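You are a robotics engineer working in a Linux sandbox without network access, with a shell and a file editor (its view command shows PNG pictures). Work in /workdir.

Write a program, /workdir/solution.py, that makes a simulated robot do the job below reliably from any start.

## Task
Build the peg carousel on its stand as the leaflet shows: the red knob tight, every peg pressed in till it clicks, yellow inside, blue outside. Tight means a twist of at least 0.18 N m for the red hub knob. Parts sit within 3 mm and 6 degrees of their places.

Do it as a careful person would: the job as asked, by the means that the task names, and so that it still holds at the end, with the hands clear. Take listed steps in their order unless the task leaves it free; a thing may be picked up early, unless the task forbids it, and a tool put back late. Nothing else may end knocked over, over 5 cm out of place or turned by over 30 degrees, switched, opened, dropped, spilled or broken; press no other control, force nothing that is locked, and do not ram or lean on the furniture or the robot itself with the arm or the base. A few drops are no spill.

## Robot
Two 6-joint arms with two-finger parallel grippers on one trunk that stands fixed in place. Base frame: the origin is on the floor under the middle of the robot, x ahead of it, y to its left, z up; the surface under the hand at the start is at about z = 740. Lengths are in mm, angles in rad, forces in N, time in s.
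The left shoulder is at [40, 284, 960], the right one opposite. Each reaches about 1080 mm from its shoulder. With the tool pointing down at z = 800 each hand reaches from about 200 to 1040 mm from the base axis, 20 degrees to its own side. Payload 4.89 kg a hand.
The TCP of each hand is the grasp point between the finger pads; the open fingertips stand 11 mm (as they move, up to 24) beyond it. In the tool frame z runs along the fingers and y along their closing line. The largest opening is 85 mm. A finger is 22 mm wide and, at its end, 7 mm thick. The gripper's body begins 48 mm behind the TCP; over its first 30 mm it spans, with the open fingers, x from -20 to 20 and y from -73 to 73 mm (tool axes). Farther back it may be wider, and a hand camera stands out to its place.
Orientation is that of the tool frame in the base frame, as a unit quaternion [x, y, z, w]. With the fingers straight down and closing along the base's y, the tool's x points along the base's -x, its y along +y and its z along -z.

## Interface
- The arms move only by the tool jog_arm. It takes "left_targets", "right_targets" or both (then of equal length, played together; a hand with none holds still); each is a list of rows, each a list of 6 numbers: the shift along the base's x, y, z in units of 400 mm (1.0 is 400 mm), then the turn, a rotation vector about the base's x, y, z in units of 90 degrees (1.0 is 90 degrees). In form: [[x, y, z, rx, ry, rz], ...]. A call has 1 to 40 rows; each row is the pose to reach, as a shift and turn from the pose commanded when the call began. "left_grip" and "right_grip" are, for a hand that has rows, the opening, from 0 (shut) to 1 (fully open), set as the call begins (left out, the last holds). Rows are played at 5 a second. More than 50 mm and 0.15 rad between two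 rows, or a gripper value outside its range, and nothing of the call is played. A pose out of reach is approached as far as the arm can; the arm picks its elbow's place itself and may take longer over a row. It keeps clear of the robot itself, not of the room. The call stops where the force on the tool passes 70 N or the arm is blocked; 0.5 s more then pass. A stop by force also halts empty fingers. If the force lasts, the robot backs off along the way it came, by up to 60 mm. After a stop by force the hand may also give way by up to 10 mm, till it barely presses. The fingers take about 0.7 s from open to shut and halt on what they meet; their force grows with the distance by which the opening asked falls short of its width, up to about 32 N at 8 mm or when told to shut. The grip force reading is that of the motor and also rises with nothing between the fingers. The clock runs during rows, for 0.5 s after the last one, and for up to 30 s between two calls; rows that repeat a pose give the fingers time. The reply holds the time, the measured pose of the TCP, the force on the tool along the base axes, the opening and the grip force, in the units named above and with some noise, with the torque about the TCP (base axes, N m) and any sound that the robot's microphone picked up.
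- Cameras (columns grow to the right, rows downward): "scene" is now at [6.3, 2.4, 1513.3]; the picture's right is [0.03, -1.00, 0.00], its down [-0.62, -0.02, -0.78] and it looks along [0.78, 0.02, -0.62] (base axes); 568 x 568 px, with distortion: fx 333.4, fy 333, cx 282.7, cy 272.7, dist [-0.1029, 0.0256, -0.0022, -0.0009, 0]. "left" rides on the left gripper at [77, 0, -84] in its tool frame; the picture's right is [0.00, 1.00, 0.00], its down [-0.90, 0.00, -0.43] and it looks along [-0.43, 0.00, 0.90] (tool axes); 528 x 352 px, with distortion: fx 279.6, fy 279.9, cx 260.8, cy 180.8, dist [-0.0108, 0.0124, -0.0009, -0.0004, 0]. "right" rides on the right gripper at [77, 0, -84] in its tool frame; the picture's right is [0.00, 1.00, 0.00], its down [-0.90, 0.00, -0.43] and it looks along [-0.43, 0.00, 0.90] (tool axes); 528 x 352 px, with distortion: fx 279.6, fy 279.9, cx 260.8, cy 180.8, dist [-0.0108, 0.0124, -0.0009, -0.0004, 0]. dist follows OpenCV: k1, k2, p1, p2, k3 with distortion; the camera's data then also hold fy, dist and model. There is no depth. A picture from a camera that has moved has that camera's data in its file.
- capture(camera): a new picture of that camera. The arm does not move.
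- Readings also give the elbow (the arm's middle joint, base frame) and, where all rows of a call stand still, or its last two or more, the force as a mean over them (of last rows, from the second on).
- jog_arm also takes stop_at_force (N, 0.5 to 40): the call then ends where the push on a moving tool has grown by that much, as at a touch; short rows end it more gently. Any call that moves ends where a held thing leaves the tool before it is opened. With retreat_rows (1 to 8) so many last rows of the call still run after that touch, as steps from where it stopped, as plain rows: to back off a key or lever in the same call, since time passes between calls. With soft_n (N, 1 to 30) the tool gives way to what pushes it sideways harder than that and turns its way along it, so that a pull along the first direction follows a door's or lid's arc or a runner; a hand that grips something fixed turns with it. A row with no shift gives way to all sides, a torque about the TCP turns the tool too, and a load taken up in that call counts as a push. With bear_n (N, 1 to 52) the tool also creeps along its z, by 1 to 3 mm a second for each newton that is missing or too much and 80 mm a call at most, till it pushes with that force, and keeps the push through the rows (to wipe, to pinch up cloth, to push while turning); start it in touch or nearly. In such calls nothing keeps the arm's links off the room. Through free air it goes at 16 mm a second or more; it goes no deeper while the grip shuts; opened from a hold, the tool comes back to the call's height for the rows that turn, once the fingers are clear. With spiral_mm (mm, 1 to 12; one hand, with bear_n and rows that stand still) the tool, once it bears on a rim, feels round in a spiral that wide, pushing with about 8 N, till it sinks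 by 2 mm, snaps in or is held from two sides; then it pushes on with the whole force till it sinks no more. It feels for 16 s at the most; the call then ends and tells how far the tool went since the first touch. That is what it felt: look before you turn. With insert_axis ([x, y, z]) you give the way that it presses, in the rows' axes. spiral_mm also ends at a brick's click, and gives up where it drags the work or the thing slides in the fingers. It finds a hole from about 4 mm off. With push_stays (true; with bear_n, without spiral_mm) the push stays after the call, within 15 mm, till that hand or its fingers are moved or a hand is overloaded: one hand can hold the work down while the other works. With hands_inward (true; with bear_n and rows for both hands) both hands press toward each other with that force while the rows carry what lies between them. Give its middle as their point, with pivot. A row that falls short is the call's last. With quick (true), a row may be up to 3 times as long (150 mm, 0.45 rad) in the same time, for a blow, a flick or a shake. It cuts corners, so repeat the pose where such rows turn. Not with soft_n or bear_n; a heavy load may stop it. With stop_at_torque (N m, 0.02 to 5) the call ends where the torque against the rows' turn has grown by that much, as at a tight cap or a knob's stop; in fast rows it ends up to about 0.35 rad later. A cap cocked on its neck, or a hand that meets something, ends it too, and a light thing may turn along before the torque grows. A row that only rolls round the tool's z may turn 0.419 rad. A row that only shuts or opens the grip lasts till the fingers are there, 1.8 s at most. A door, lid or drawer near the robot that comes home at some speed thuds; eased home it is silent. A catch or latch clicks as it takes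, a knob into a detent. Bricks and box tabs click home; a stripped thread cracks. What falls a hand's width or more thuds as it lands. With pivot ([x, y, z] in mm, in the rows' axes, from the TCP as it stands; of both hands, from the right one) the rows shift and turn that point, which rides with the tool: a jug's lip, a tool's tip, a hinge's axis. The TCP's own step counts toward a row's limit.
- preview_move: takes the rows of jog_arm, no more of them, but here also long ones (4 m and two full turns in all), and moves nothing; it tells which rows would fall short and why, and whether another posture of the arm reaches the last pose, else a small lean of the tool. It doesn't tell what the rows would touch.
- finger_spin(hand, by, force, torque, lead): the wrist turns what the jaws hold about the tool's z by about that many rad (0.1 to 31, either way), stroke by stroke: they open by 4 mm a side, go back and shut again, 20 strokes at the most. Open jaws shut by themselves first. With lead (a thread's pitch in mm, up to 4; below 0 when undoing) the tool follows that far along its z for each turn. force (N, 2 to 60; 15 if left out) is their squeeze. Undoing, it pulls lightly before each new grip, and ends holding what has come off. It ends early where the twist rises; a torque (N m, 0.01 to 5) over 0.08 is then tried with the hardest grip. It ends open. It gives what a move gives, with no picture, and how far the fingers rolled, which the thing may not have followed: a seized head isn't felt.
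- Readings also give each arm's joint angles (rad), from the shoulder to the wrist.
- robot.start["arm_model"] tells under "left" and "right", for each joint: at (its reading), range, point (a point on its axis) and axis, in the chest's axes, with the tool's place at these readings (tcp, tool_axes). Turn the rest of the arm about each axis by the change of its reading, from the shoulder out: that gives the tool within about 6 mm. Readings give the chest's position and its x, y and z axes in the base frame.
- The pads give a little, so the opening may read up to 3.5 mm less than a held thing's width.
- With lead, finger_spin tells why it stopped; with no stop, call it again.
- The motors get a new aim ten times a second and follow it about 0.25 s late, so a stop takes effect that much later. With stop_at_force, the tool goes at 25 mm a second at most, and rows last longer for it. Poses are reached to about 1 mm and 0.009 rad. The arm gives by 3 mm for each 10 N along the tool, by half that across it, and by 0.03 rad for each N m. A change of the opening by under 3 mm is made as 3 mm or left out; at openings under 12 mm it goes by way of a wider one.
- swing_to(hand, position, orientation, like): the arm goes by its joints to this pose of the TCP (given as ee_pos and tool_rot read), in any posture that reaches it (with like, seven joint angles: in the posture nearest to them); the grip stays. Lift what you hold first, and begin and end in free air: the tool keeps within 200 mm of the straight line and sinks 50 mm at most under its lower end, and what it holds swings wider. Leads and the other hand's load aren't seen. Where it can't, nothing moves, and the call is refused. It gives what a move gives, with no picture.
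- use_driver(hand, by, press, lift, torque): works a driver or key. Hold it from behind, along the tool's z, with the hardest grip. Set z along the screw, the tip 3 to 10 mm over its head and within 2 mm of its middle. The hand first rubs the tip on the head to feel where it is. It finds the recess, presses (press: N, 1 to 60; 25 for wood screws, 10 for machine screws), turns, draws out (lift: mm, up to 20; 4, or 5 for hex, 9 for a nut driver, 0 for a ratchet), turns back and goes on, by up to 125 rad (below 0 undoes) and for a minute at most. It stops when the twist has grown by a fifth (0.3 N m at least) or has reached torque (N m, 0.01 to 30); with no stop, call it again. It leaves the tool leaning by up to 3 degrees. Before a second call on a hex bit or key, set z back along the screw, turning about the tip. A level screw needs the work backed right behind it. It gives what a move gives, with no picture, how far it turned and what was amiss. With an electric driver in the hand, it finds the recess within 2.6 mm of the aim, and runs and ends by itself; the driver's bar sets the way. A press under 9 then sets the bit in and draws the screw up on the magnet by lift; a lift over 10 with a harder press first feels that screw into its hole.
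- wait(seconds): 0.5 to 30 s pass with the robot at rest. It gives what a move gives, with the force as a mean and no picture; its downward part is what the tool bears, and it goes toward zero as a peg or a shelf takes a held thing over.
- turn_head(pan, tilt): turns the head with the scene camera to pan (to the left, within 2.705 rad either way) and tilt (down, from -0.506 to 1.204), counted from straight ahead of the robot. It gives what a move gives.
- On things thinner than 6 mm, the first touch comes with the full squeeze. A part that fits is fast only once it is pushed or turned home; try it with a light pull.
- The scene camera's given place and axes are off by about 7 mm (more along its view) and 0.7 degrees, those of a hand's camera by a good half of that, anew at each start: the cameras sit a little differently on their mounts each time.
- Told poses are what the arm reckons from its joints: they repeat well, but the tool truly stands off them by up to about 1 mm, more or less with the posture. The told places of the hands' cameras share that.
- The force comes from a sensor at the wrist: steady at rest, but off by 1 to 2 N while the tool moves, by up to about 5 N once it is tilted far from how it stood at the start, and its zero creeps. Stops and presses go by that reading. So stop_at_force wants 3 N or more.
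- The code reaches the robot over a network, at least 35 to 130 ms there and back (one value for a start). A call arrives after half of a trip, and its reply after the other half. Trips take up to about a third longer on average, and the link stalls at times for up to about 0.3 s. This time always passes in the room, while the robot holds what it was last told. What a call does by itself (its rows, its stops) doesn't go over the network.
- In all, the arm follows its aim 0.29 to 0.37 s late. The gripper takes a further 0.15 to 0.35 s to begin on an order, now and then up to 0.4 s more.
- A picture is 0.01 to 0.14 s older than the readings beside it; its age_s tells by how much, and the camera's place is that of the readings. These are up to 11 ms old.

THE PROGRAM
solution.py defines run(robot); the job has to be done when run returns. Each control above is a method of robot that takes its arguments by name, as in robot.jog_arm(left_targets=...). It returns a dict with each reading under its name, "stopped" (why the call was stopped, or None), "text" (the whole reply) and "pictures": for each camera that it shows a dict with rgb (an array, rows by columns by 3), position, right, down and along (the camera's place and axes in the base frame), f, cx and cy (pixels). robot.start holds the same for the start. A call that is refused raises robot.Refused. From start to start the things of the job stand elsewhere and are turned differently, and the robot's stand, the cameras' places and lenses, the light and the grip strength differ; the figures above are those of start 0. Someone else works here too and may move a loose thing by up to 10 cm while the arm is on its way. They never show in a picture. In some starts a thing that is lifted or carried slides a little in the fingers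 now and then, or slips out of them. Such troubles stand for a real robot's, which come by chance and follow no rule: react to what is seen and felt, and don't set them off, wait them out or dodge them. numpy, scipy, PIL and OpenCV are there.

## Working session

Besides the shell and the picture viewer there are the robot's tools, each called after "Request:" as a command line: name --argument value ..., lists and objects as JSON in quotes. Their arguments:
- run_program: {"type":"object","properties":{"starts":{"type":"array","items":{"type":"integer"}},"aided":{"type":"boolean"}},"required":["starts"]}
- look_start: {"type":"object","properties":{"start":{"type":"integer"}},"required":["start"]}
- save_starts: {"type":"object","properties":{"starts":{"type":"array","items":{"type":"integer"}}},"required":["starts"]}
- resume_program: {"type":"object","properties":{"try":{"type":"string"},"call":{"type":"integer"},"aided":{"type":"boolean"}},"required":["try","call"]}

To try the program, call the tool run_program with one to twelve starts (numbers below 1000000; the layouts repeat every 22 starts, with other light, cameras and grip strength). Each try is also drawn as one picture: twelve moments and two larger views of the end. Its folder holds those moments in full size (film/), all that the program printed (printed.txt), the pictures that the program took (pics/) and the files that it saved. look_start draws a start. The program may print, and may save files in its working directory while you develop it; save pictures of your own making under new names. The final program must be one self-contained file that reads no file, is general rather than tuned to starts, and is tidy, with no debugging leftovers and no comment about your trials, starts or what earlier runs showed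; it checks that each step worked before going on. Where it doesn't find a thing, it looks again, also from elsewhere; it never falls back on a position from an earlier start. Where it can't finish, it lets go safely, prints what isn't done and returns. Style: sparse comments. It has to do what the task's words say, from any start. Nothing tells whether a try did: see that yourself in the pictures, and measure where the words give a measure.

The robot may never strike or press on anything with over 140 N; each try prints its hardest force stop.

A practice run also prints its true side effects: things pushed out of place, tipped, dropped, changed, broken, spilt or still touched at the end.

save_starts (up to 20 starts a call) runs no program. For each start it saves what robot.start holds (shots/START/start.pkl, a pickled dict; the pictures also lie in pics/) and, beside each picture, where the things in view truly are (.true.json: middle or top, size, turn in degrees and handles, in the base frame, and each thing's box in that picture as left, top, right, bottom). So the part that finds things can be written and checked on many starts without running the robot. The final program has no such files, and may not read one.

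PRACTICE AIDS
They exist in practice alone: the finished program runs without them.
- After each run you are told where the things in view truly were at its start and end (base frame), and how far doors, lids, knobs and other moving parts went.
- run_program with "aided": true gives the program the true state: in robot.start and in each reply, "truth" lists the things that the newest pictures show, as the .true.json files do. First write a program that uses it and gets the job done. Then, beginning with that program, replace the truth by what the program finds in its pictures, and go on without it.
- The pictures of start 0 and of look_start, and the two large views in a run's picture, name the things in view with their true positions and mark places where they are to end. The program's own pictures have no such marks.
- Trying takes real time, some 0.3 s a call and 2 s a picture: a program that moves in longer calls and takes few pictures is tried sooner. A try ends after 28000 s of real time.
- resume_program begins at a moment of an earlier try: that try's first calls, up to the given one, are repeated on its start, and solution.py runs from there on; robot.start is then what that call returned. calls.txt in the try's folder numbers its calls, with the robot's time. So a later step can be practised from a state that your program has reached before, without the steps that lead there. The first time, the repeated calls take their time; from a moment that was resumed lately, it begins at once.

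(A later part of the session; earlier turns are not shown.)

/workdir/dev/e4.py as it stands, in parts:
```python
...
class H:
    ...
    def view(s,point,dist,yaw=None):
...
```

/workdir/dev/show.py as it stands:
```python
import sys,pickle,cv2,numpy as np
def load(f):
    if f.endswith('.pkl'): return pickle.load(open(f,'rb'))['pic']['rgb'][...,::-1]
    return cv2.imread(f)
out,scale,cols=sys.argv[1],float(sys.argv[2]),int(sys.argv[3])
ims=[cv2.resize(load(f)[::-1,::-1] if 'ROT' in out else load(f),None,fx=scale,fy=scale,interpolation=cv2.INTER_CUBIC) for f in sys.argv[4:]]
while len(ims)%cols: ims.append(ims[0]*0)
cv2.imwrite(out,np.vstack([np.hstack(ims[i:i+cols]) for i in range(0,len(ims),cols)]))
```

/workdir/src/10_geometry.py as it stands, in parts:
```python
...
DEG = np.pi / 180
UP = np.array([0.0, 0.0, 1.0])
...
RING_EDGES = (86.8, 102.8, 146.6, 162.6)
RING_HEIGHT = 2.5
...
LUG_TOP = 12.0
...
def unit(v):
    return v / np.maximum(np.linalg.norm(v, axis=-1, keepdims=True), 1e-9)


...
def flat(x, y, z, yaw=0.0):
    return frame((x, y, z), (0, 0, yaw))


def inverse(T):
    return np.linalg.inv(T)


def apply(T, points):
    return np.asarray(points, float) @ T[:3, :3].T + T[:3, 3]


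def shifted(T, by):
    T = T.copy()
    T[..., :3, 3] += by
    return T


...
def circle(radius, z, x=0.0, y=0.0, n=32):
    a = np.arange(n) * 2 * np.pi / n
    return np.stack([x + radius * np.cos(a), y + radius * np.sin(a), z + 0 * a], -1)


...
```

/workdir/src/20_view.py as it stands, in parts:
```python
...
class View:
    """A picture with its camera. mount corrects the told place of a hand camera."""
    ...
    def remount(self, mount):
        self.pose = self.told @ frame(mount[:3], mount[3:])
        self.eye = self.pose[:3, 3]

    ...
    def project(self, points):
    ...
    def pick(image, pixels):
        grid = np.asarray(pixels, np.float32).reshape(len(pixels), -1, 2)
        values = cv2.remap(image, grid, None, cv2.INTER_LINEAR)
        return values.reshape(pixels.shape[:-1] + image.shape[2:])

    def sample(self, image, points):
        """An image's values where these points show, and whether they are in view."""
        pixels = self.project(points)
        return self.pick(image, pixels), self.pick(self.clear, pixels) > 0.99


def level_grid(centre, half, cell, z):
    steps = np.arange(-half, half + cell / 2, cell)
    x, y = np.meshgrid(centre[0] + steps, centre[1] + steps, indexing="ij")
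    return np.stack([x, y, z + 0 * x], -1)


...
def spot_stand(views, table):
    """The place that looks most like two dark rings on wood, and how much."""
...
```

View /workdir/start0/pics/000_scene.png

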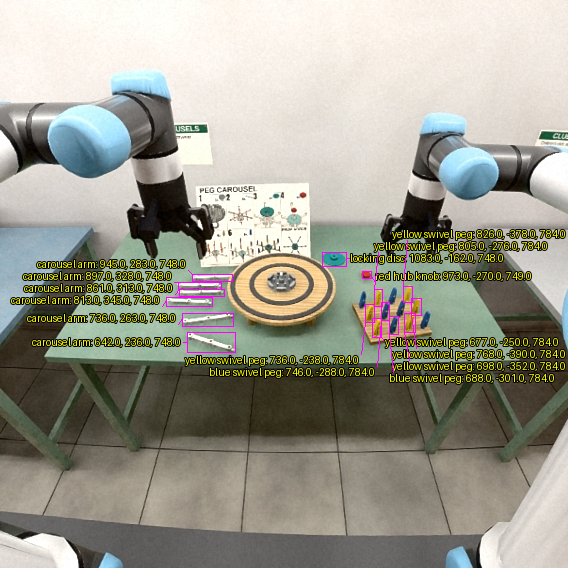

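```bash
cd /workdir && cat > dev/data.py <<'E'
import pickle,glob,sys,time
for f in sorted(glob.glob('/workdir/src/[0-4]*.py')): exec(compile(open(f).read(),f,'exec'))
np.set_printoptions(precision=2,suppress=True,linewidth=200)
STARTS=[1,2,3,5,7,8,9,12,14,16,18,19]
def raw(s): return pickle.load(open(f'/workdir/runs/006_start{s}/views.pkl','rb'))
def views(s): return {k:View(d['pic'],d['tool'],d['opening']) for k,d in raw(s).items()}
def sheet(ims,cols,out,scale=1):
    ims=[np.clip(i,0,255).astype(np.uint8) for i in ims]; ims=[np.dstack([i]*3) if i.ndim==2 else i for i in ims]
    ims=[cv2.resize(i,None,fx=scale,fy=scale,interpolation=cv2.INTER_AREA if scale<1 else cv2.INTER_CUBIC) for i in ims]
    H=max(i.shape[0] for i in ims);W=max(i.shape[1] for i in ims)
    ims=[np.pad(i,((0,H-i.shape[0]),(0,W-i.shape[1]),(0,0))) for i in ims]
    while len(ims)%cols: ims.append(ims[0]*0)
    cv2.imwrite(out,np.vstack([np.hstack(ims[i:i+cols]) for i in range(0,len(ims),cols)])[...,::-1])
E
python3 -c "
exec(open('dev/data.py').read())
D={s:raw(s) for s in STARTS}
for s in STARTS: print(s,list(D[s]))
sheet([D[s].get('lcal2',D[s].get('rcal2'))['pic']['rgb'][::-1,::-1] for s in STARTS],3,'/tmp/a.png')
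sheet([D[s]['lsur1']['pic']['rgb'][::-1,::-1] for s in STARTS],3,'/tmp/b.png')
sheet([D[s]['rsur1']['pic']['rgb'][::-1,::-1] for s in STARTS],3,'/tmp/c.png')
"
```

```text
1 ['lstart', 'rstart', 'lcal0', 'lcal1', 'lcal2', 'lcal3', 'lcal4', 'lsur0', 'lsur1', 'lsur2', 'rcal0', 'rcal1', 'rcal2', 'rcal3', 'rcal4', 'rsur0', 'rsur1', 'rsur2']
2 ['lstart', 'rstart', 'lcal0', 'lcal1', 'lcal2', 'lcal3', 'lcal4', 'lsur0', 'lsur1', 'lsur2', 'rcal0', 'rcal1', 'rcal2', 'rcal3', 'rcal4', 'rsur0', 'rsur1', 'rsur2']
3 ['lstart', 'rstart', 'lcal0', 'lcal1', 'lcal2', 'lcal3', 'lcal4', 'lsur0', 'lsur1', 'lsur2', 'rcal0', 'rcal1', 'rcal2', 'rcal3', 'rcal4', 'rsur0', 'rsur1', 'rsur2']
5 ['lstart', 'rstart', 'lcal0', 'lcal1', 'lcal2', 'lcal3', 'lcal4', 'lsur0', 'lsur1', 'lsur2', 'rcal0', 'rcal1', 'rcal2', 'rcal3', 'rcal4', 'rsur0', 'rsur1', 'rsur2']
7 ['lstart', 'rstart', 'lcal0', 'lcal1', 'lcal2', 'lcal3', 'lcal4', 'lsur0', 'lsur1', 'lsur2', 'rcal0', 'rcal1', 'rcal2', 'rcal3', 'rcal4', 'rsur0', 'rsur1', 'rsur2']
8 ['lstart', 'rstart', 'lcal0', 'lcal1', 'lcal2', 'lcal3', 'lcal4', 'lsur0', 'lsur1', 'lsur2', 'rcal1', 'rcal2', 'rcal3', 'rsur0', 'rsur1', 'rsur2']
9 ['lstart', 'rstart', 'lcal0', 'lcal1', 'lcal2', 'lcal3', 'lcal4', 'lsur0', 'lsur1', 'lsur2', 'rcal0', 'rcal1', 'rcal2', 'rcal3', 'rcal4', 'rsur0', 'rsur1', 'rsur2']
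12 ['lstart', 'rstart', 'lcal0', 'lcal1', 'lcal2', 'lcal3', 'lcal4', 'lsur0', 'lsur1', 'lsur2', 'rcal0', 'rcal1', 'rcal2', 'rcal3', 'rcal4', 'rsur0', 'rsur1', 'rsur2']
14 ['lstart', 'rstart', 'lcal0', 'lcal1', 'lcal2', 'lcal3', 'lcal4', 'lsur0', 'lsur1', 'lsur2', 'rcal0', 'rcal1', 'rcal2', 'rcal3', 'rcal4', 'rsur0', 'rsur1', 'rsur2']
16 ['lstart', 'rstart', 'lcal1', 'lcal2', 'lcal3', 'lsur0', 'lsur1', 'lsur2', 'rcal0', 'rcal1', 'rcal2', 'rcal3', 'rcal4', 'rsur0', 'rsur1', 'rsur2']
18 ['lstart', 'rstart', 'lcal0', 'lcal1', 'lcal2', 'lcal3', 'lcal4', 'lsur0', 'lsur1', 'lsur2', 'rcal0', 'rcal1', 'rcal2', 'rcal3', 'rcal4', 'rsur0', 'rsur1', 'rsur2']
19 ['lstart', 'rstart', 'lcal0', 'lcal1', 'lcal2', 'lcal3', 'lcal4', 'lsur0', 'lsur1', 'lsur2', 'rcal0', 'rcal1', 'rcal2', 'rcal3', 'rcal4', 'rsur0', 'rsur1', 'rsur2']
```

View /tmp/a.png

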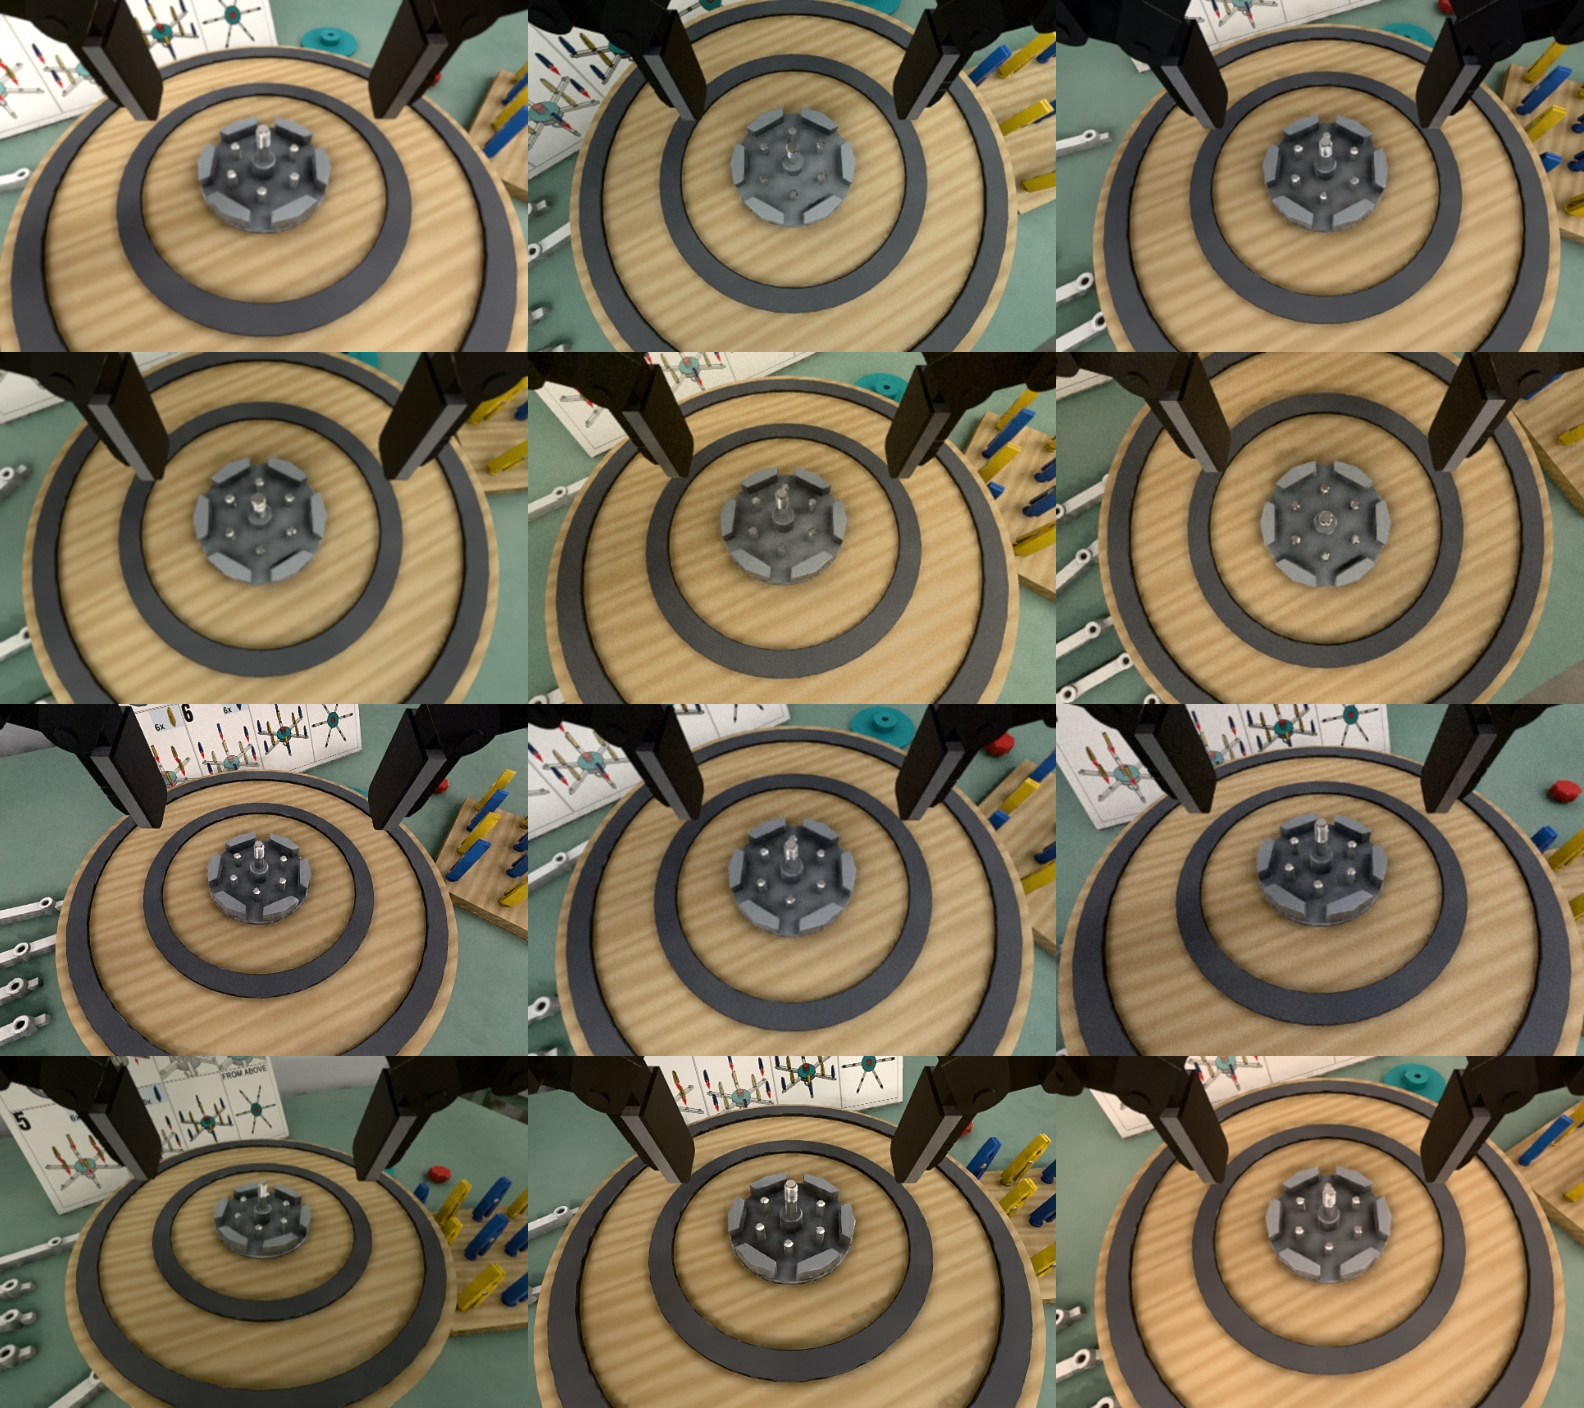

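View /tmp/b.png

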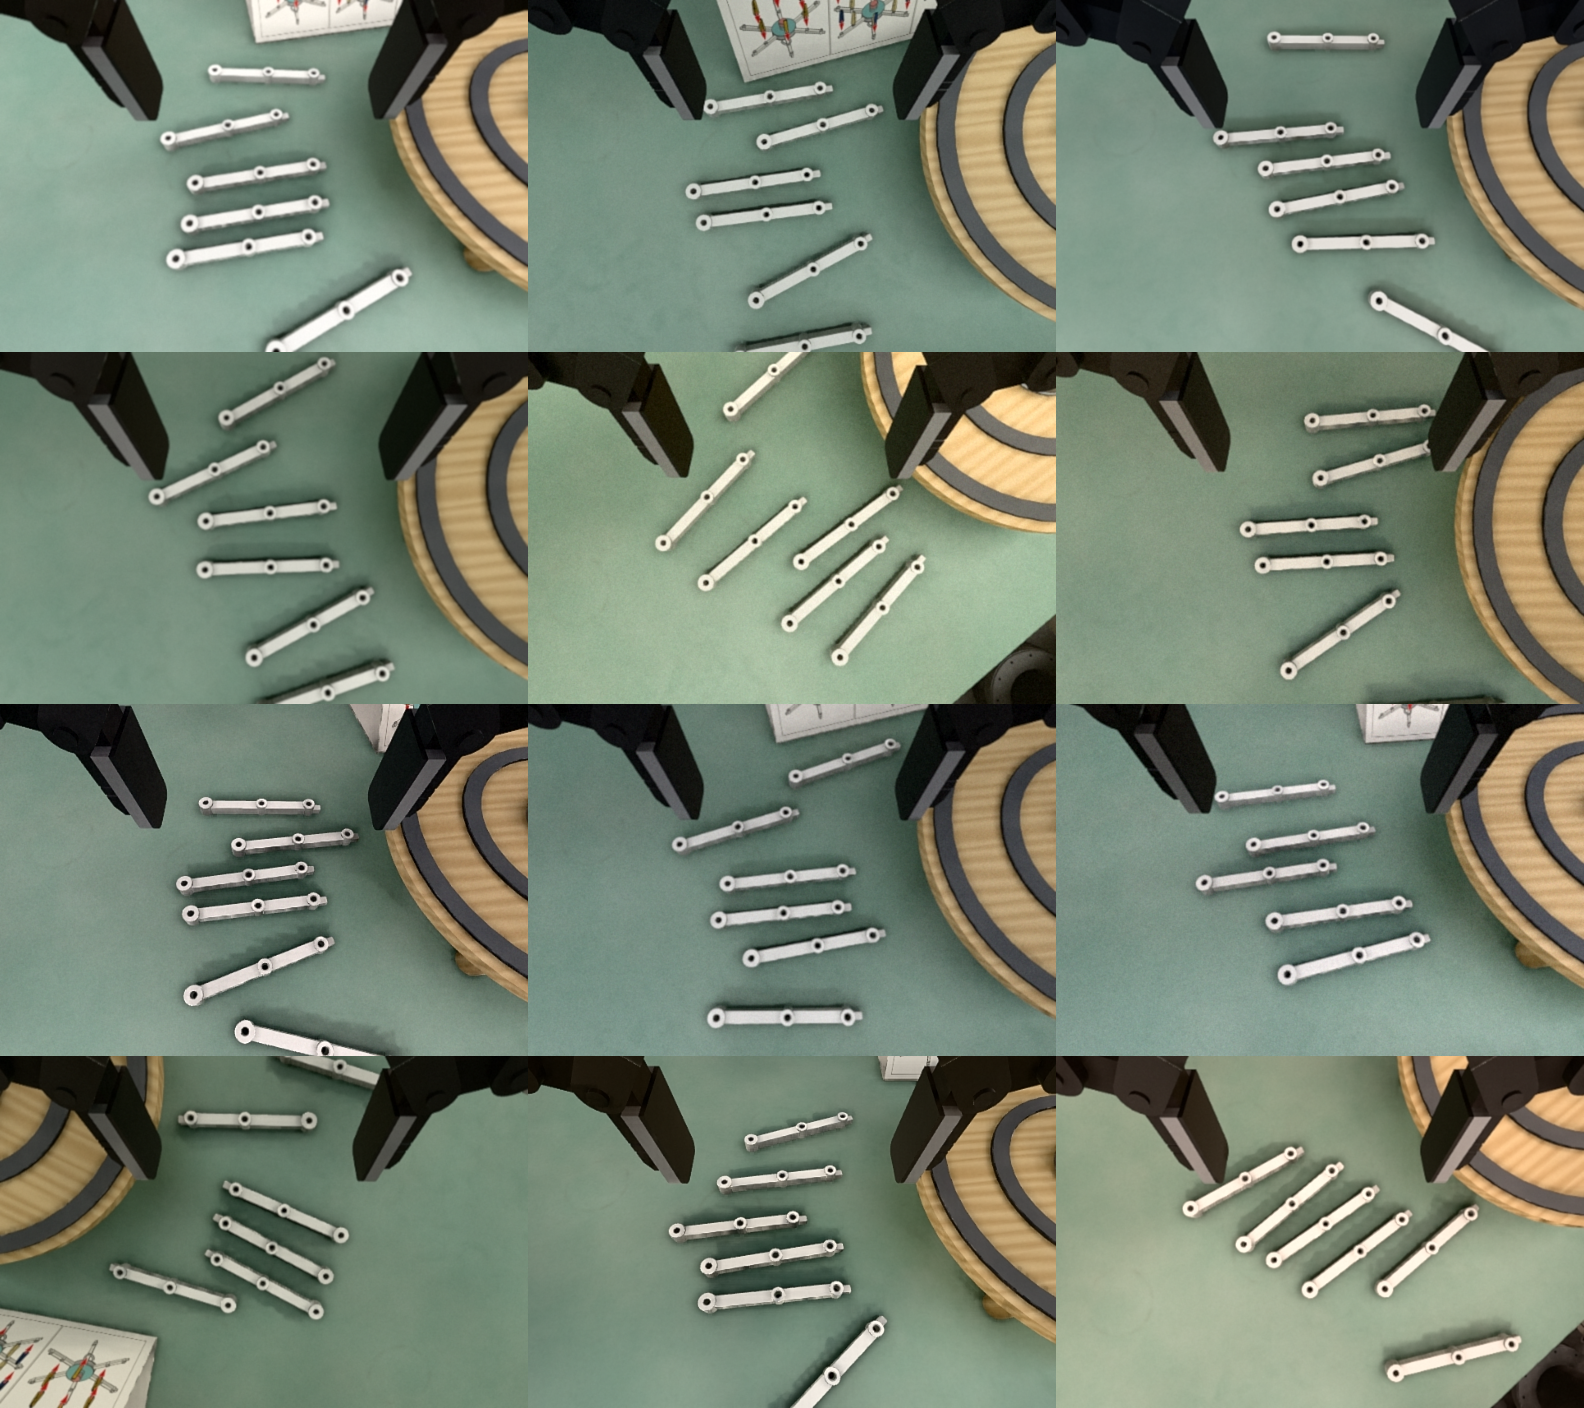

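View /tmp/c.png

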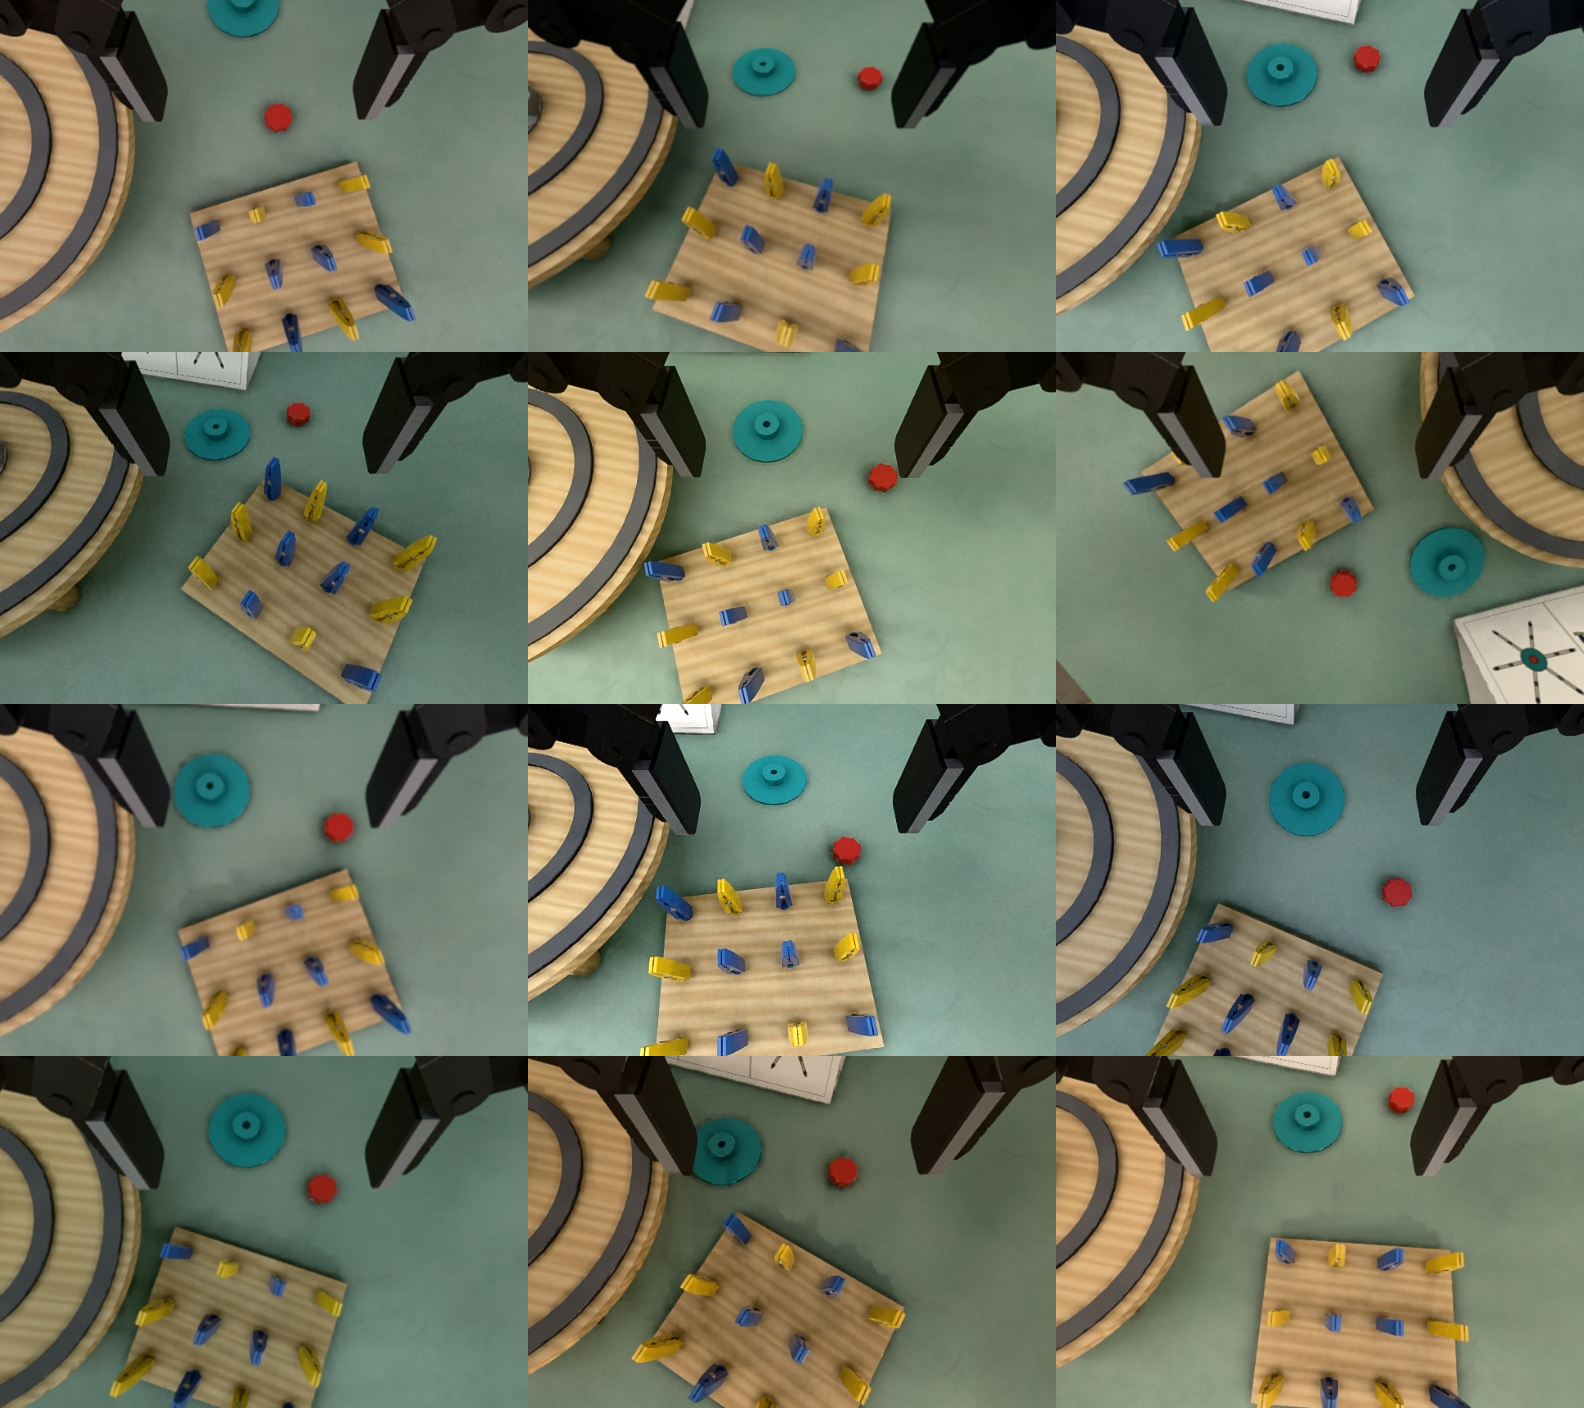

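```bash
cd /workdir && cat > src/30_fit.py <<'E'


def find_edges(view, image, pixels, normals, reach, least):
    """Where the image falls most steeply along each normal, and whether it falls enough."""
    steps = np.arange(-reach - 1, reach + 1.01, 0.25)
    line = pixels[:, None] + steps[:, None] * normals[:, None]
    values = view.pick(image, line)
    fall = values[:, :-6] - values[:, 6:]
    best, rows = fall.argmax(1), np.arange(len(fall))
    inner = np.clip(best, 1, fall.shape[1] - 2)
    before, peak, after = (fall[rows, inner + k] for k in (-1, 0, 1))
    offset = steps[inner + 3] + 0.125 * (before - after) / np.minimum(before - 2 * peak + after, -1e-6)
    found = pixels + offset[:, None] * normals
    clear = [view.pick(view.clear, found + k * normals) > 0.99 for k in (-1.5, 1.5)]
    return found, (best == inner) & (peak > least) & clear[0] & clear[1]


class Edges:
    """Points of a model, each matched to an edge in one view."""

    def __init__(self, view, image, pose, points, normals, reach, least):
        self.view, self.sought = view, len(points)
        found, good = points[:, :2], np.zeros(len(points), bool)
        if len(points):
            found, good = find_edges(view, image, view.project(apply(pose, points)), normals, reach, least)
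        self.points, self.normals, self.found = points[good], normals[good], found[good]

    def misses(self, pose):
        return ((self.view.project(apply(pose, self.points)) - self.found) * self.normals).sum(1)


def ring_edges(view, pose, reach):
    eye, round_ = apply(inverse(pose), view.eye), circle(1, 0, n=90)
    points = np.vstack([radius * round_ for radius in RING_EDGES])
    outward = np.vstack([sign * round_ for sign in (-1, 1, -1, 1)])
    points[((eye - points) * outward).sum(1) > 0, 2] = -RING_HEIGHT
    here, beside, out = (view.project(apply(pose, points + d)) for d in (0, np.cross(outward, UP), outward))
    normals = unit((beside - here)[:, ::-1] * (1, -1))
    normals *= -np.sign(((out - here) * normals).sum(1))[:, None]
    seen = view.pick(view.clear, here) > 0.99
    return Edges(view, view.rgb[..., 0], pose, points[seen], normals[seen], reach, 15)
E
cat > dev/t1.py <<'E'
exec(open('dev/data.py').read())
def calibrate(views,centre,reaches=(14,8,4,2,2),loose=None):
    def setm(x):
        for v in views: v.remount(np.r_[x[3:6],x[6:9]/300])
        return flat(*x[:3])
    x=np.r_[centre,np.zeros(7)]
    for reach in reaches:
        P=setm(x); E=[ring_edges(v,P,reach) for v in views]
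        def res(x):
            P=setm(x); return np.concatenate([e.misses(P)+x[9] for e in E]+[0.05*x[3:9]])
        s=least_squares(res,x,loss='cauchy',f_scale=reach/6); x=s.x
    P=setm(x)
    per=[least_squares(lambda d:e.misses(shifted(P,d))+x[9],np.zeros(3),loss='cauchy',f_scale=0.3).x for e in E]
    return x,np.median(abs(s.fun)),(abs(s.fun)<0.7).sum()/sum(e.sought for e in E),np.array(per)
if __name__=='__main__':
  out={}
  for s in STARTS:
    V=views(s); c,_=spot_stand([V['lstart'],V['rstart']],740)
    for h in 'lr':
        t=time.time(); x,m,share,per=calibrate([v for k,v in V.items() if k.startswith(h+'cal')],c)
        print(s,h,x,'%.2f %.2f'%(m,share),'max per',abs(per).max(0),'%.1fs'%(time.time()-t)); out[s,h]=x
  pickle.dump(out,open('dev/cal.pkl','wb'))
E
python3 dev/t1.py
```

```text
1 l [ 796.72 -185.82  828.49   -1.2     1.83    5.86    1.56    0.64    1.07   -0.  ] 0.20 0.96 max per [0.26 0.45 0.6 ] 0.3s
1 r [ 796.39 -185.59  825.21   -1.57   -1.77   -2.51   -1.91   -0.64    1.63   -0.06] 0.20 0.97 max per [0.24 0.38 0.49] 0.2s
2 l [807.55 138.54 826.93   1.17  -1.33  -4.65  -0.1    0.89   1.26  -0.03] 0.13 1.00 max per [0.05 0.11 0.19] 0.2s
2 r [807.43 138.5  827.89   3.81   2.3   -7.32  -0.31  -1.47   0.02   0.02] 0.12 0.99 max per [0.04 0.1  0.12] 0.2s
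3 l [823.69 -26.42 828.27  -1.62   2.09  -5.25  -0.48   0.99  -0.1   -0.04] 0.17 0.98 max per [0.26 0.26 0.27] 0.2s
3 r [823.77 -25.86 828.44   2.     3.38   1.85   0.57  -0.2   -1.2   -0.07] 0.13 0.99 max per [0.04 0.06 0.24] 0.2s
5 l [805.5  181.45 827.61   2.04   3.79   8.54  -2.38   0.45   0.19   0.  ] 0.15 0.99 max per [0.18 0.16 0.18] 0.3s
5 r [805.26 181.45 828.18   0.55   1.53  -0.54   0.26   0.24   2.98  -0.07] 0.13 1.00 max per [0.07 0.14 0.2 ] 0.2s
7 l [830.64  61.03 828.55  -3.13   1.42  -3.15  -1.6   -0.31  -0.32  -0.02] 0.15 0.99 max per [0.12 0.21 0.36] 0.2s
7 r [830.8   61.3  828.04   2.38   2.54  -3.17   1.34   2.12   0.31  -0.08] 0.13 0.99 max per [0.02 0.27 0.21] 0.2s
8 l [710.26 456.58 718.66   1.61 -10.86 110.33  -0.26   1.12  -3.69  -0.08] 0.14 0.99 max per [0.09 0.05 0.25] 0.2s
8 r [710.35 457.83 830.66  -0.31   5.44  -4.56   0.87  -1.53  -1.02  -0.06] 0.16 0.98 max per [0.06 0.5  0.43] 0.1s
9 l [ 827.56 -183.28  828.93    0.19    2.46    3.59   -0.93   -1.38   -1.55   -0.11] 0.13 0.99 max per [0.18 0.13 0.16] 0.2s
9 r [ 826.59 -183.88  829.31   -0.09    1.36   -0.09   -1.38    2.54   -1.77   -0.05] 0.18 0.99 max per [0.14 0.15 0.29] 0.2s
12 l [850.65  58.61 827.8   -0.97  -1.81  -2.45   0.95   4.26  -1.58  -0.01] 0.14 0.99 max per [0.05 0.08 0.19] 0.2s
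12 r [850.95  58.24 826.91   1.41   3.79  -0.88  -0.47   0.22   1.24  -0.1 ] 0.14 0.99 max per [0.1  0.12 0.15] 0.2s
14 l [ 833.12 -153.03  827.57   -2.52   -3.39    5.33   -0.74   -0.54    0.16   -0.02] 0.14 1.00 max per [0.06 0.07 0.25] 0.2s
14 r [ 832.3  -152.28  828.59   -1.43   -0.     -3.09   -1.09    2.36   -3.31   -0.09] 0.13 0.99 max per [0.17 0.13 0.22] 0.1s
16 l [ 708.89 -420.25  828.04   -5.14    2.45   -3.6     1.03   -0.38   -2.59   -0.05] 0.13 0.98 max per [0.05 0.04 0.06] 0.1s
16 r [ 709.19 -420.25  784.18   -0.85    1.24   48.16   -1.43    1.42   -4.4    -0.05] 0.14 0.99 max per [0.15 0.17 0.21] 0.2s
18 l [847.85 -76.96 829.66  -1.32   3.5    0.02   0.22  -0.68  -0.23  -0.13] 0.17 0.97 max per [0.2  0.23 0.6 ] 0.2s
18 r [847.13 -76.85 828.86   3.96   0.63  11.46  -2.85   0.68   0.5   -0.11] 0.15 0.98 max per [0.22 0.15 0.19] 0.3s
19 l [819.23  38.78 827.99   0.22   2.33  -1.96  -0.95  -0.83   1.12  -0.07] 0.14 0.99 max per [0.05 0.14 0.1 ] 0.2s
19 r [817.3   38.73 828.1   -2.58   0.3   -1.55   0.26  -1.1   -0.73  -0.09] 0.15 0.98 max per [0.11 0.07 0.25] 0.2s
```

```bash
cd /workdir && cat > dev/t2.py <<'E'
exec(open('dev/data.py').read())
def calibrate(views,centre,reaches=(14,8,4,2,2),wf=0.01):
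    f0=views[0].focal.copy()
    def setm(x):
        for v in views: v.remount(np.r_[x[3:6],x[6:9]/300]); v.focal=f0*(1+x[10]/100)
        return flat(*x[:3])
    x=np.r_[centre,np.zeros(8)]
    for reach in reaches:
        P=setm(x); E=[ring_edges(v,P,reach) for v in views]
        def res(x):
            P=setm(x); m=np.concatenate([e.misses(P)+x[9] for e in E]); c=reach/6
            return np.r_[np.sign(m)*c*np.sqrt(np.log1p((m/c)**2)),0.1*x[3:9],10*(x[2]-828),wf*x[10]]
        s=least_squares(res,x); x=s.x
    P=setm(x)
    per=[least_squares(lambda d:e.misses(shifted(P,d))+x[9],np.zeros(3),loss='cauchy',f_scale=0.3).x for e in E]
    return x,np.median(abs(s.fun)),s.cost,np.array(per)
out={};ims=[]
for s in STARTS:
    V=views(s); c,_=spot_stand([V['lstart'],V['rstart']],740); acc=[]
    for h in 'lr':
        W=[v for k,v in V.items() if k.startswith(h+'cal')]; f0=W[0].focal.copy()
        x1,m1,c1,per=calibrate(W,c)
        for v in W: v.focal=f0
        x,m,c0,per=calibrate(W,c,wf=1000); out[s,h]=x
        a=np.arange(360)*DEG; Y=[]
        for v in W:
            P=np.stack([circle(r,828+LUG_TOP,*x[:2],n=360) for r in (38,39,40,41,42)]); g=v.sample(v.rgb[...,2],P)[0].mean(0)
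            Y.append((g*np.exp(6j*a)).sum())
        print(s,h,x[:9],'f%% %.2f cost %.1f %.1f'%(x1[10],c1,c0),'yaw',np.angle(-np.array(Y))/6/DEG,'%.2f'%(np.angle(-np.sum(Y))/6/DEG))
        yaw=np.angle(-np.sum(Y))/6
        acc+=[v.sample(v.rgb,apply(flat(*x[:2],828,yaw),level_grid((0,0),52,0.27,LUG_TOP)))[0] for v in W]
    ims.append(np.mean(acc,0)*1.5)
pickle.dump(out,open('dev/cal.pkl','wb')); sheet(ims,4,'/tmp/a.png')
E
python3 dev/t2.py
```

```text
1 l [ 796.8  -185.86  828.1    -1.28    1.79    6.21    1.67    0.71    1.01] f% -0.08 cost 42.3 42.4 yaw [18.04 18.23 18.02 18.23 18.16] 18.14
1 r [ 796.31 -185.6   827.97   -1.53   -0.68   -5.27   -1.21   -0.7     2.16] f% -0.79 cost 35.9 42.2 yaw [18.27 18.13 17.73 18.23 18.22] 18.11
2 l [807.5  138.57 827.97   1.18  -1.3   -5.67  -0.25   0.88   1.17] f% -0.10 cost 21.7 21.7 yaw [-19.52 -19.34 -19.28 -19.66 -19.86] -19.53
2 r [807.42 138.49 827.98   3.81   2.33  -7.4   -0.32  -1.47   0.03] f% -0.12 cost 19.0 19.1 yaw [-19.28 -19.93 -20.25 -19.72 -19.57] -19.77
3 l [823.71 -26.44 828.02  -1.62   2.09  -5.01  -0.42   0.99  -0.15] f% 0.12 cost 32.3 32.7 yaw [27.25 27.27 27.21 26.97 26.81] 27.11
3 r [823.8  -25.84 828.04   1.98   3.35   2.23   0.65  -0.18  -1.22] f% -0.07 cost 22.0 22.0 yaw [27.42 26.87 26.42 26.48 26.72] 26.76
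5 l [805.48 181.45 828.     2.05   3.93   8.16  -2.29   0.44   0.08] f% -0.13 cost 25.4 26.1 yaw [-16.65 -16.81 -16.49 -16.88 -16.63] -16.69
5 r [805.28 181.46 828.05   0.55   1.5   -0.43   0.29   0.24   2.99] f% 0.07 cost 22.9 22.9 yaw [-16.75 -17.11 -16.91 -16.54 -16.9 ] -16.84
7 l [830.68  61.02 828.05  -3.09   1.4   -2.66  -1.49  -0.35  -0.28] f% -0.05 cost 26.8 26.8 yaw [-26.47 -26.19 -26.2  -26.76 -26.76] -26.47
7 r [830.81  61.3  828.01   2.39   2.55  -3.14   1.36   2.1    0.34] f% -0.08 cost 23.6 23.6 yaw [-26.5  -26.94 -27.   -26.94 -26.58] -26.82
8 l [710.19 456.66 828.     1.28   0.02   1.5    0.32   1.32  -5.42] f% -0.33 cost 29.6 30.7 yaw [4.99 4.99 4.93 4.52 4.45] 4.78
8 r [710.21 457.71 828.03  -0.33   3.    -3.27   0.82  -1.48  -1.07] f% -0.37 cost 22.8 23.8 yaw [4.31 4.45 3.67] 4.17
9 l [ 827.67 -183.33  828.25    0.11    2.38    4.2    -0.75   -1.27   -1.73] f% 0.22 cost 35.6 35.8 yaw [18.04 17.54 17.32 18.24 17.93] 17.80
9 r [ 826.65 -183.85  828.02   -0.14    1.3     1.19   -1.21    2.59   -1.53] f% -0.38 cost 31.2 32.8 yaw [18.14 17.7  17.52 17.1  17.54] 17.59
12 l [850.64  58.62 827.98  -0.96  -1.8   -2.62   0.91   4.24  -1.46] f% -0.26 cost 21.6 22.3 yaw [-26.09 -26.26 -26.33 -26.23 -26.79] -26.33
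12 r [850.84  58.13 827.83   1.19   4.05  -1.69  -0.55   0.4    1.09] f% -0.23 cost 33.2 33.9 yaw [-26.05 -26.31 -26.58 -26.07 -26.07] -26.23
14 l [ 833.08 -153.    827.89   -2.51   -3.29    5.05   -0.79   -0.55    0.16] f% -0.08 cost 25.5 25.7 yaw [18.47 18.66 18.7  18.8  18.63] 18.66
14 r [ 832.33 -152.27  828.02   -1.41   -0.03   -2.53   -1.01    2.34   -3.2 ] f% -0.02 cost 21.8 21.7 yaw [19.49 19.4  19.15 19.01 19.58] 19.31
16 l [ 708.88 -420.24  828.     -5.09    2.41   -3.58    1.03   -0.44   -2.54] f% -0.16 cost 15.2 15.5 yaw [ 0.62 -1.2  -0.59] -0.42
16 r [ 709.28 -420.31  828.     -0.7     5.38    4.53   -1.46    1.27   -3.62] f% -0.18 cost 24.4 25.0 yaw [0.9  0.75 0.62 0.29 0.66] 0.65
18 l [848.   -77.22 828.16  -1.96   3.03   1.34   0.3   -0.13  -0.47] f% -0.05 cost 52.6 52.8 yaw [23.9  24.28 23.57 23.49 23.88] 23.83
18 r [847.2  -76.83 828.07   3.97   0.64  12.23  -2.62   0.67   0.47] f% 0.21 cost 30.7 30.9 yaw [24.09 23.79 23.45 23.61 24.05] 23.78
19 l [819.24  38.78 828.     0.21   2.33  -1.97  -0.95  -0.82   1.09] f% -0.08 cost 24.0 24.0 yaw [-25.81 -25.64 -25.57 -25.95 -26.19] -25.82
19 r [817.31  38.73 828.01  -2.58   0.29  -1.47   0.28  -1.11  -0.68] f% -0.09 cost 27.1 26.8 yaw [-25.33 -25.38 -26.12 -25.9  -25.46] -25.65
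```

View /tmp/a.png

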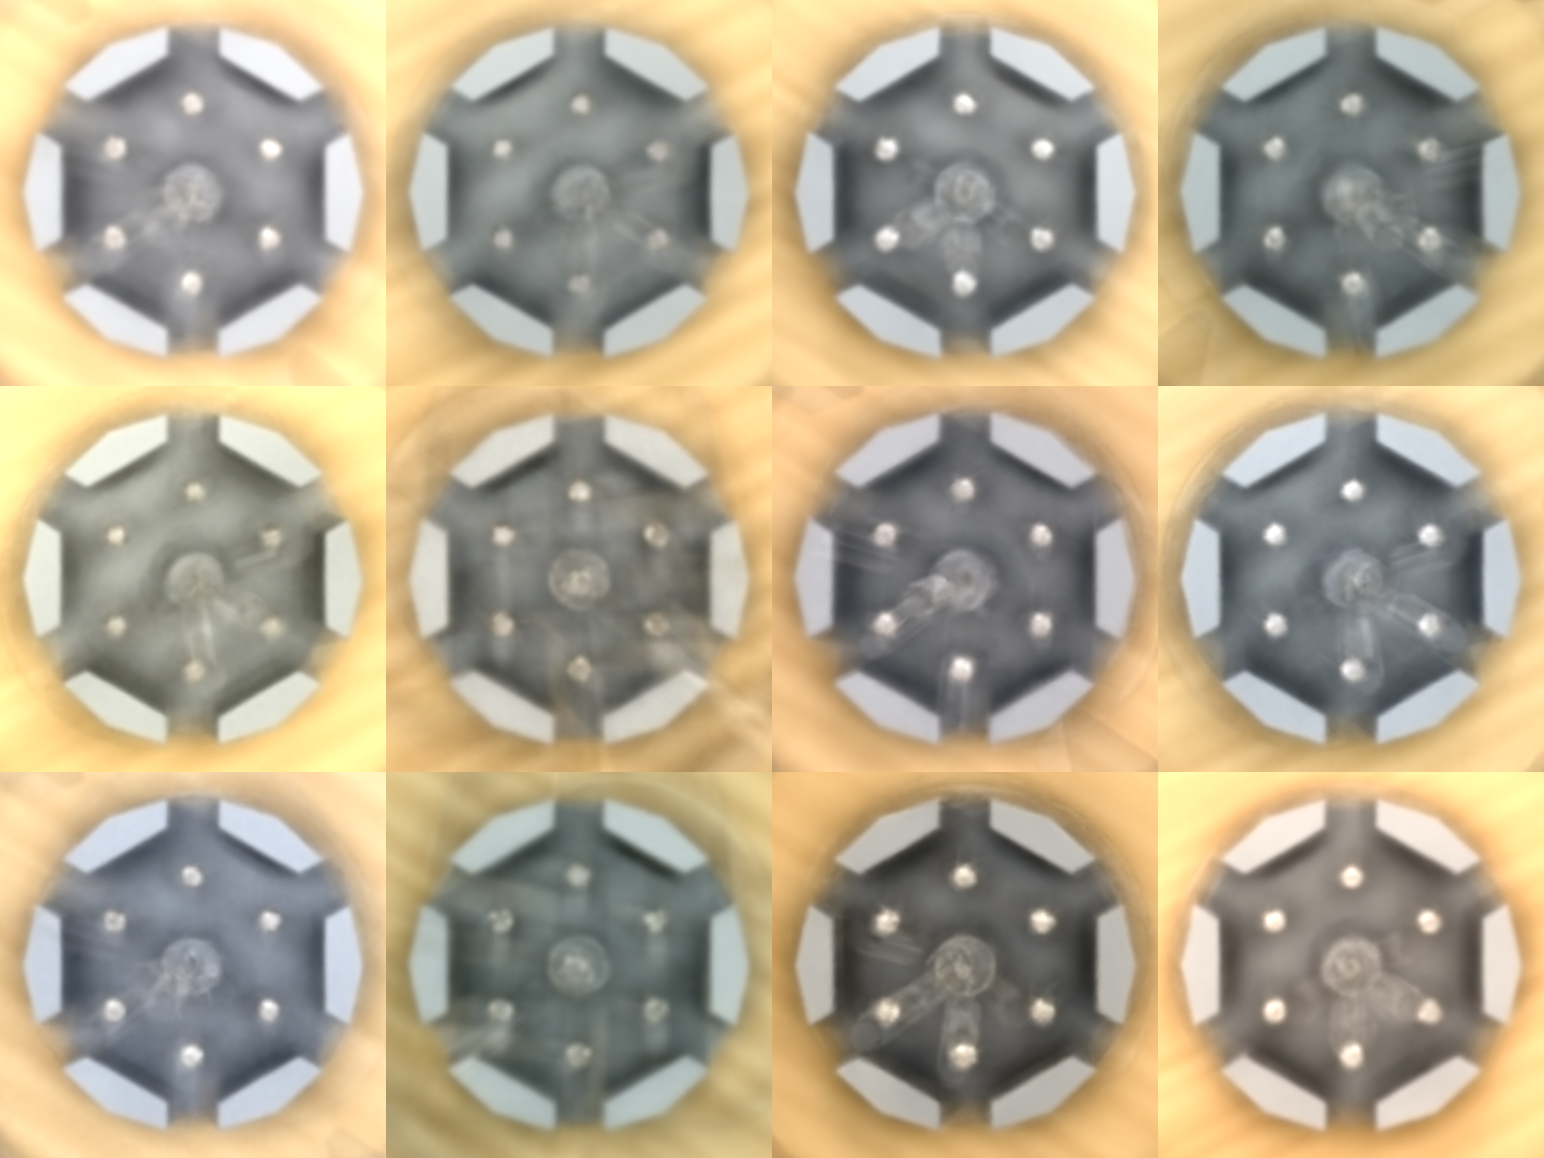

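```bash
cd /workdir && cat >> dev/data.py <<'E'
def calviews(s):
    C=pickle.load(open('/workdir/dev/cal.pkl','rb')); V=views(s)
    for k,v in V.items(): x=C[s,k[0]]; v.remount(np.r_[x[3:6],x[6:9]/300])
    return V,flat(*C[s,'l'][:3])
E
cat > dev/t3.py <<'E'
exec(open('dev/data.py').read())
ims=[]
for s in STARTS:
    V,H=calviews(s); im=np.zeros((400,400,3)); n=np.zeros((400,400,1))
    for k,v in V.items():
        if 'sur' in k or 'cal2' in k:
            p=cv2.GaussianBlur(v.rgb,(0,0),0.8); g=cv2.morphologyEx(p,cv2.MORPH_GRADIENT,np.ones((3,3))).max(-1)
            p=p[(v.clear>0)&(g<25)]; m=p.max(1)+15
            a=(p[:,0]-p[:,1])/m; b=(p[:,2]-p[:,1])/m
            i=np.clip(200-b*200,0,399).astype(int); j=np.clip(200+a*200,0,399).astype(int)
            np.add.at(im,(i,j),p); np.add.at(n,(i,j),1)
    im=np.where(n>0,im/np.maximum(n,1),255); im[::40,::4]=0; im[::4,::40]=0; im[200]=0; im[:,200]=0; ims.append(im)
sheet(ims,4,'/tmp/a.png')
E
python3 dev/t3.py; python3 dev/show.py /tmp/ROT1.png 1 3 runs/005_start0/{A12,A13,A14,B13,B14,B15,B16,B11,B18}.pkl
```

```text
(no output)
```

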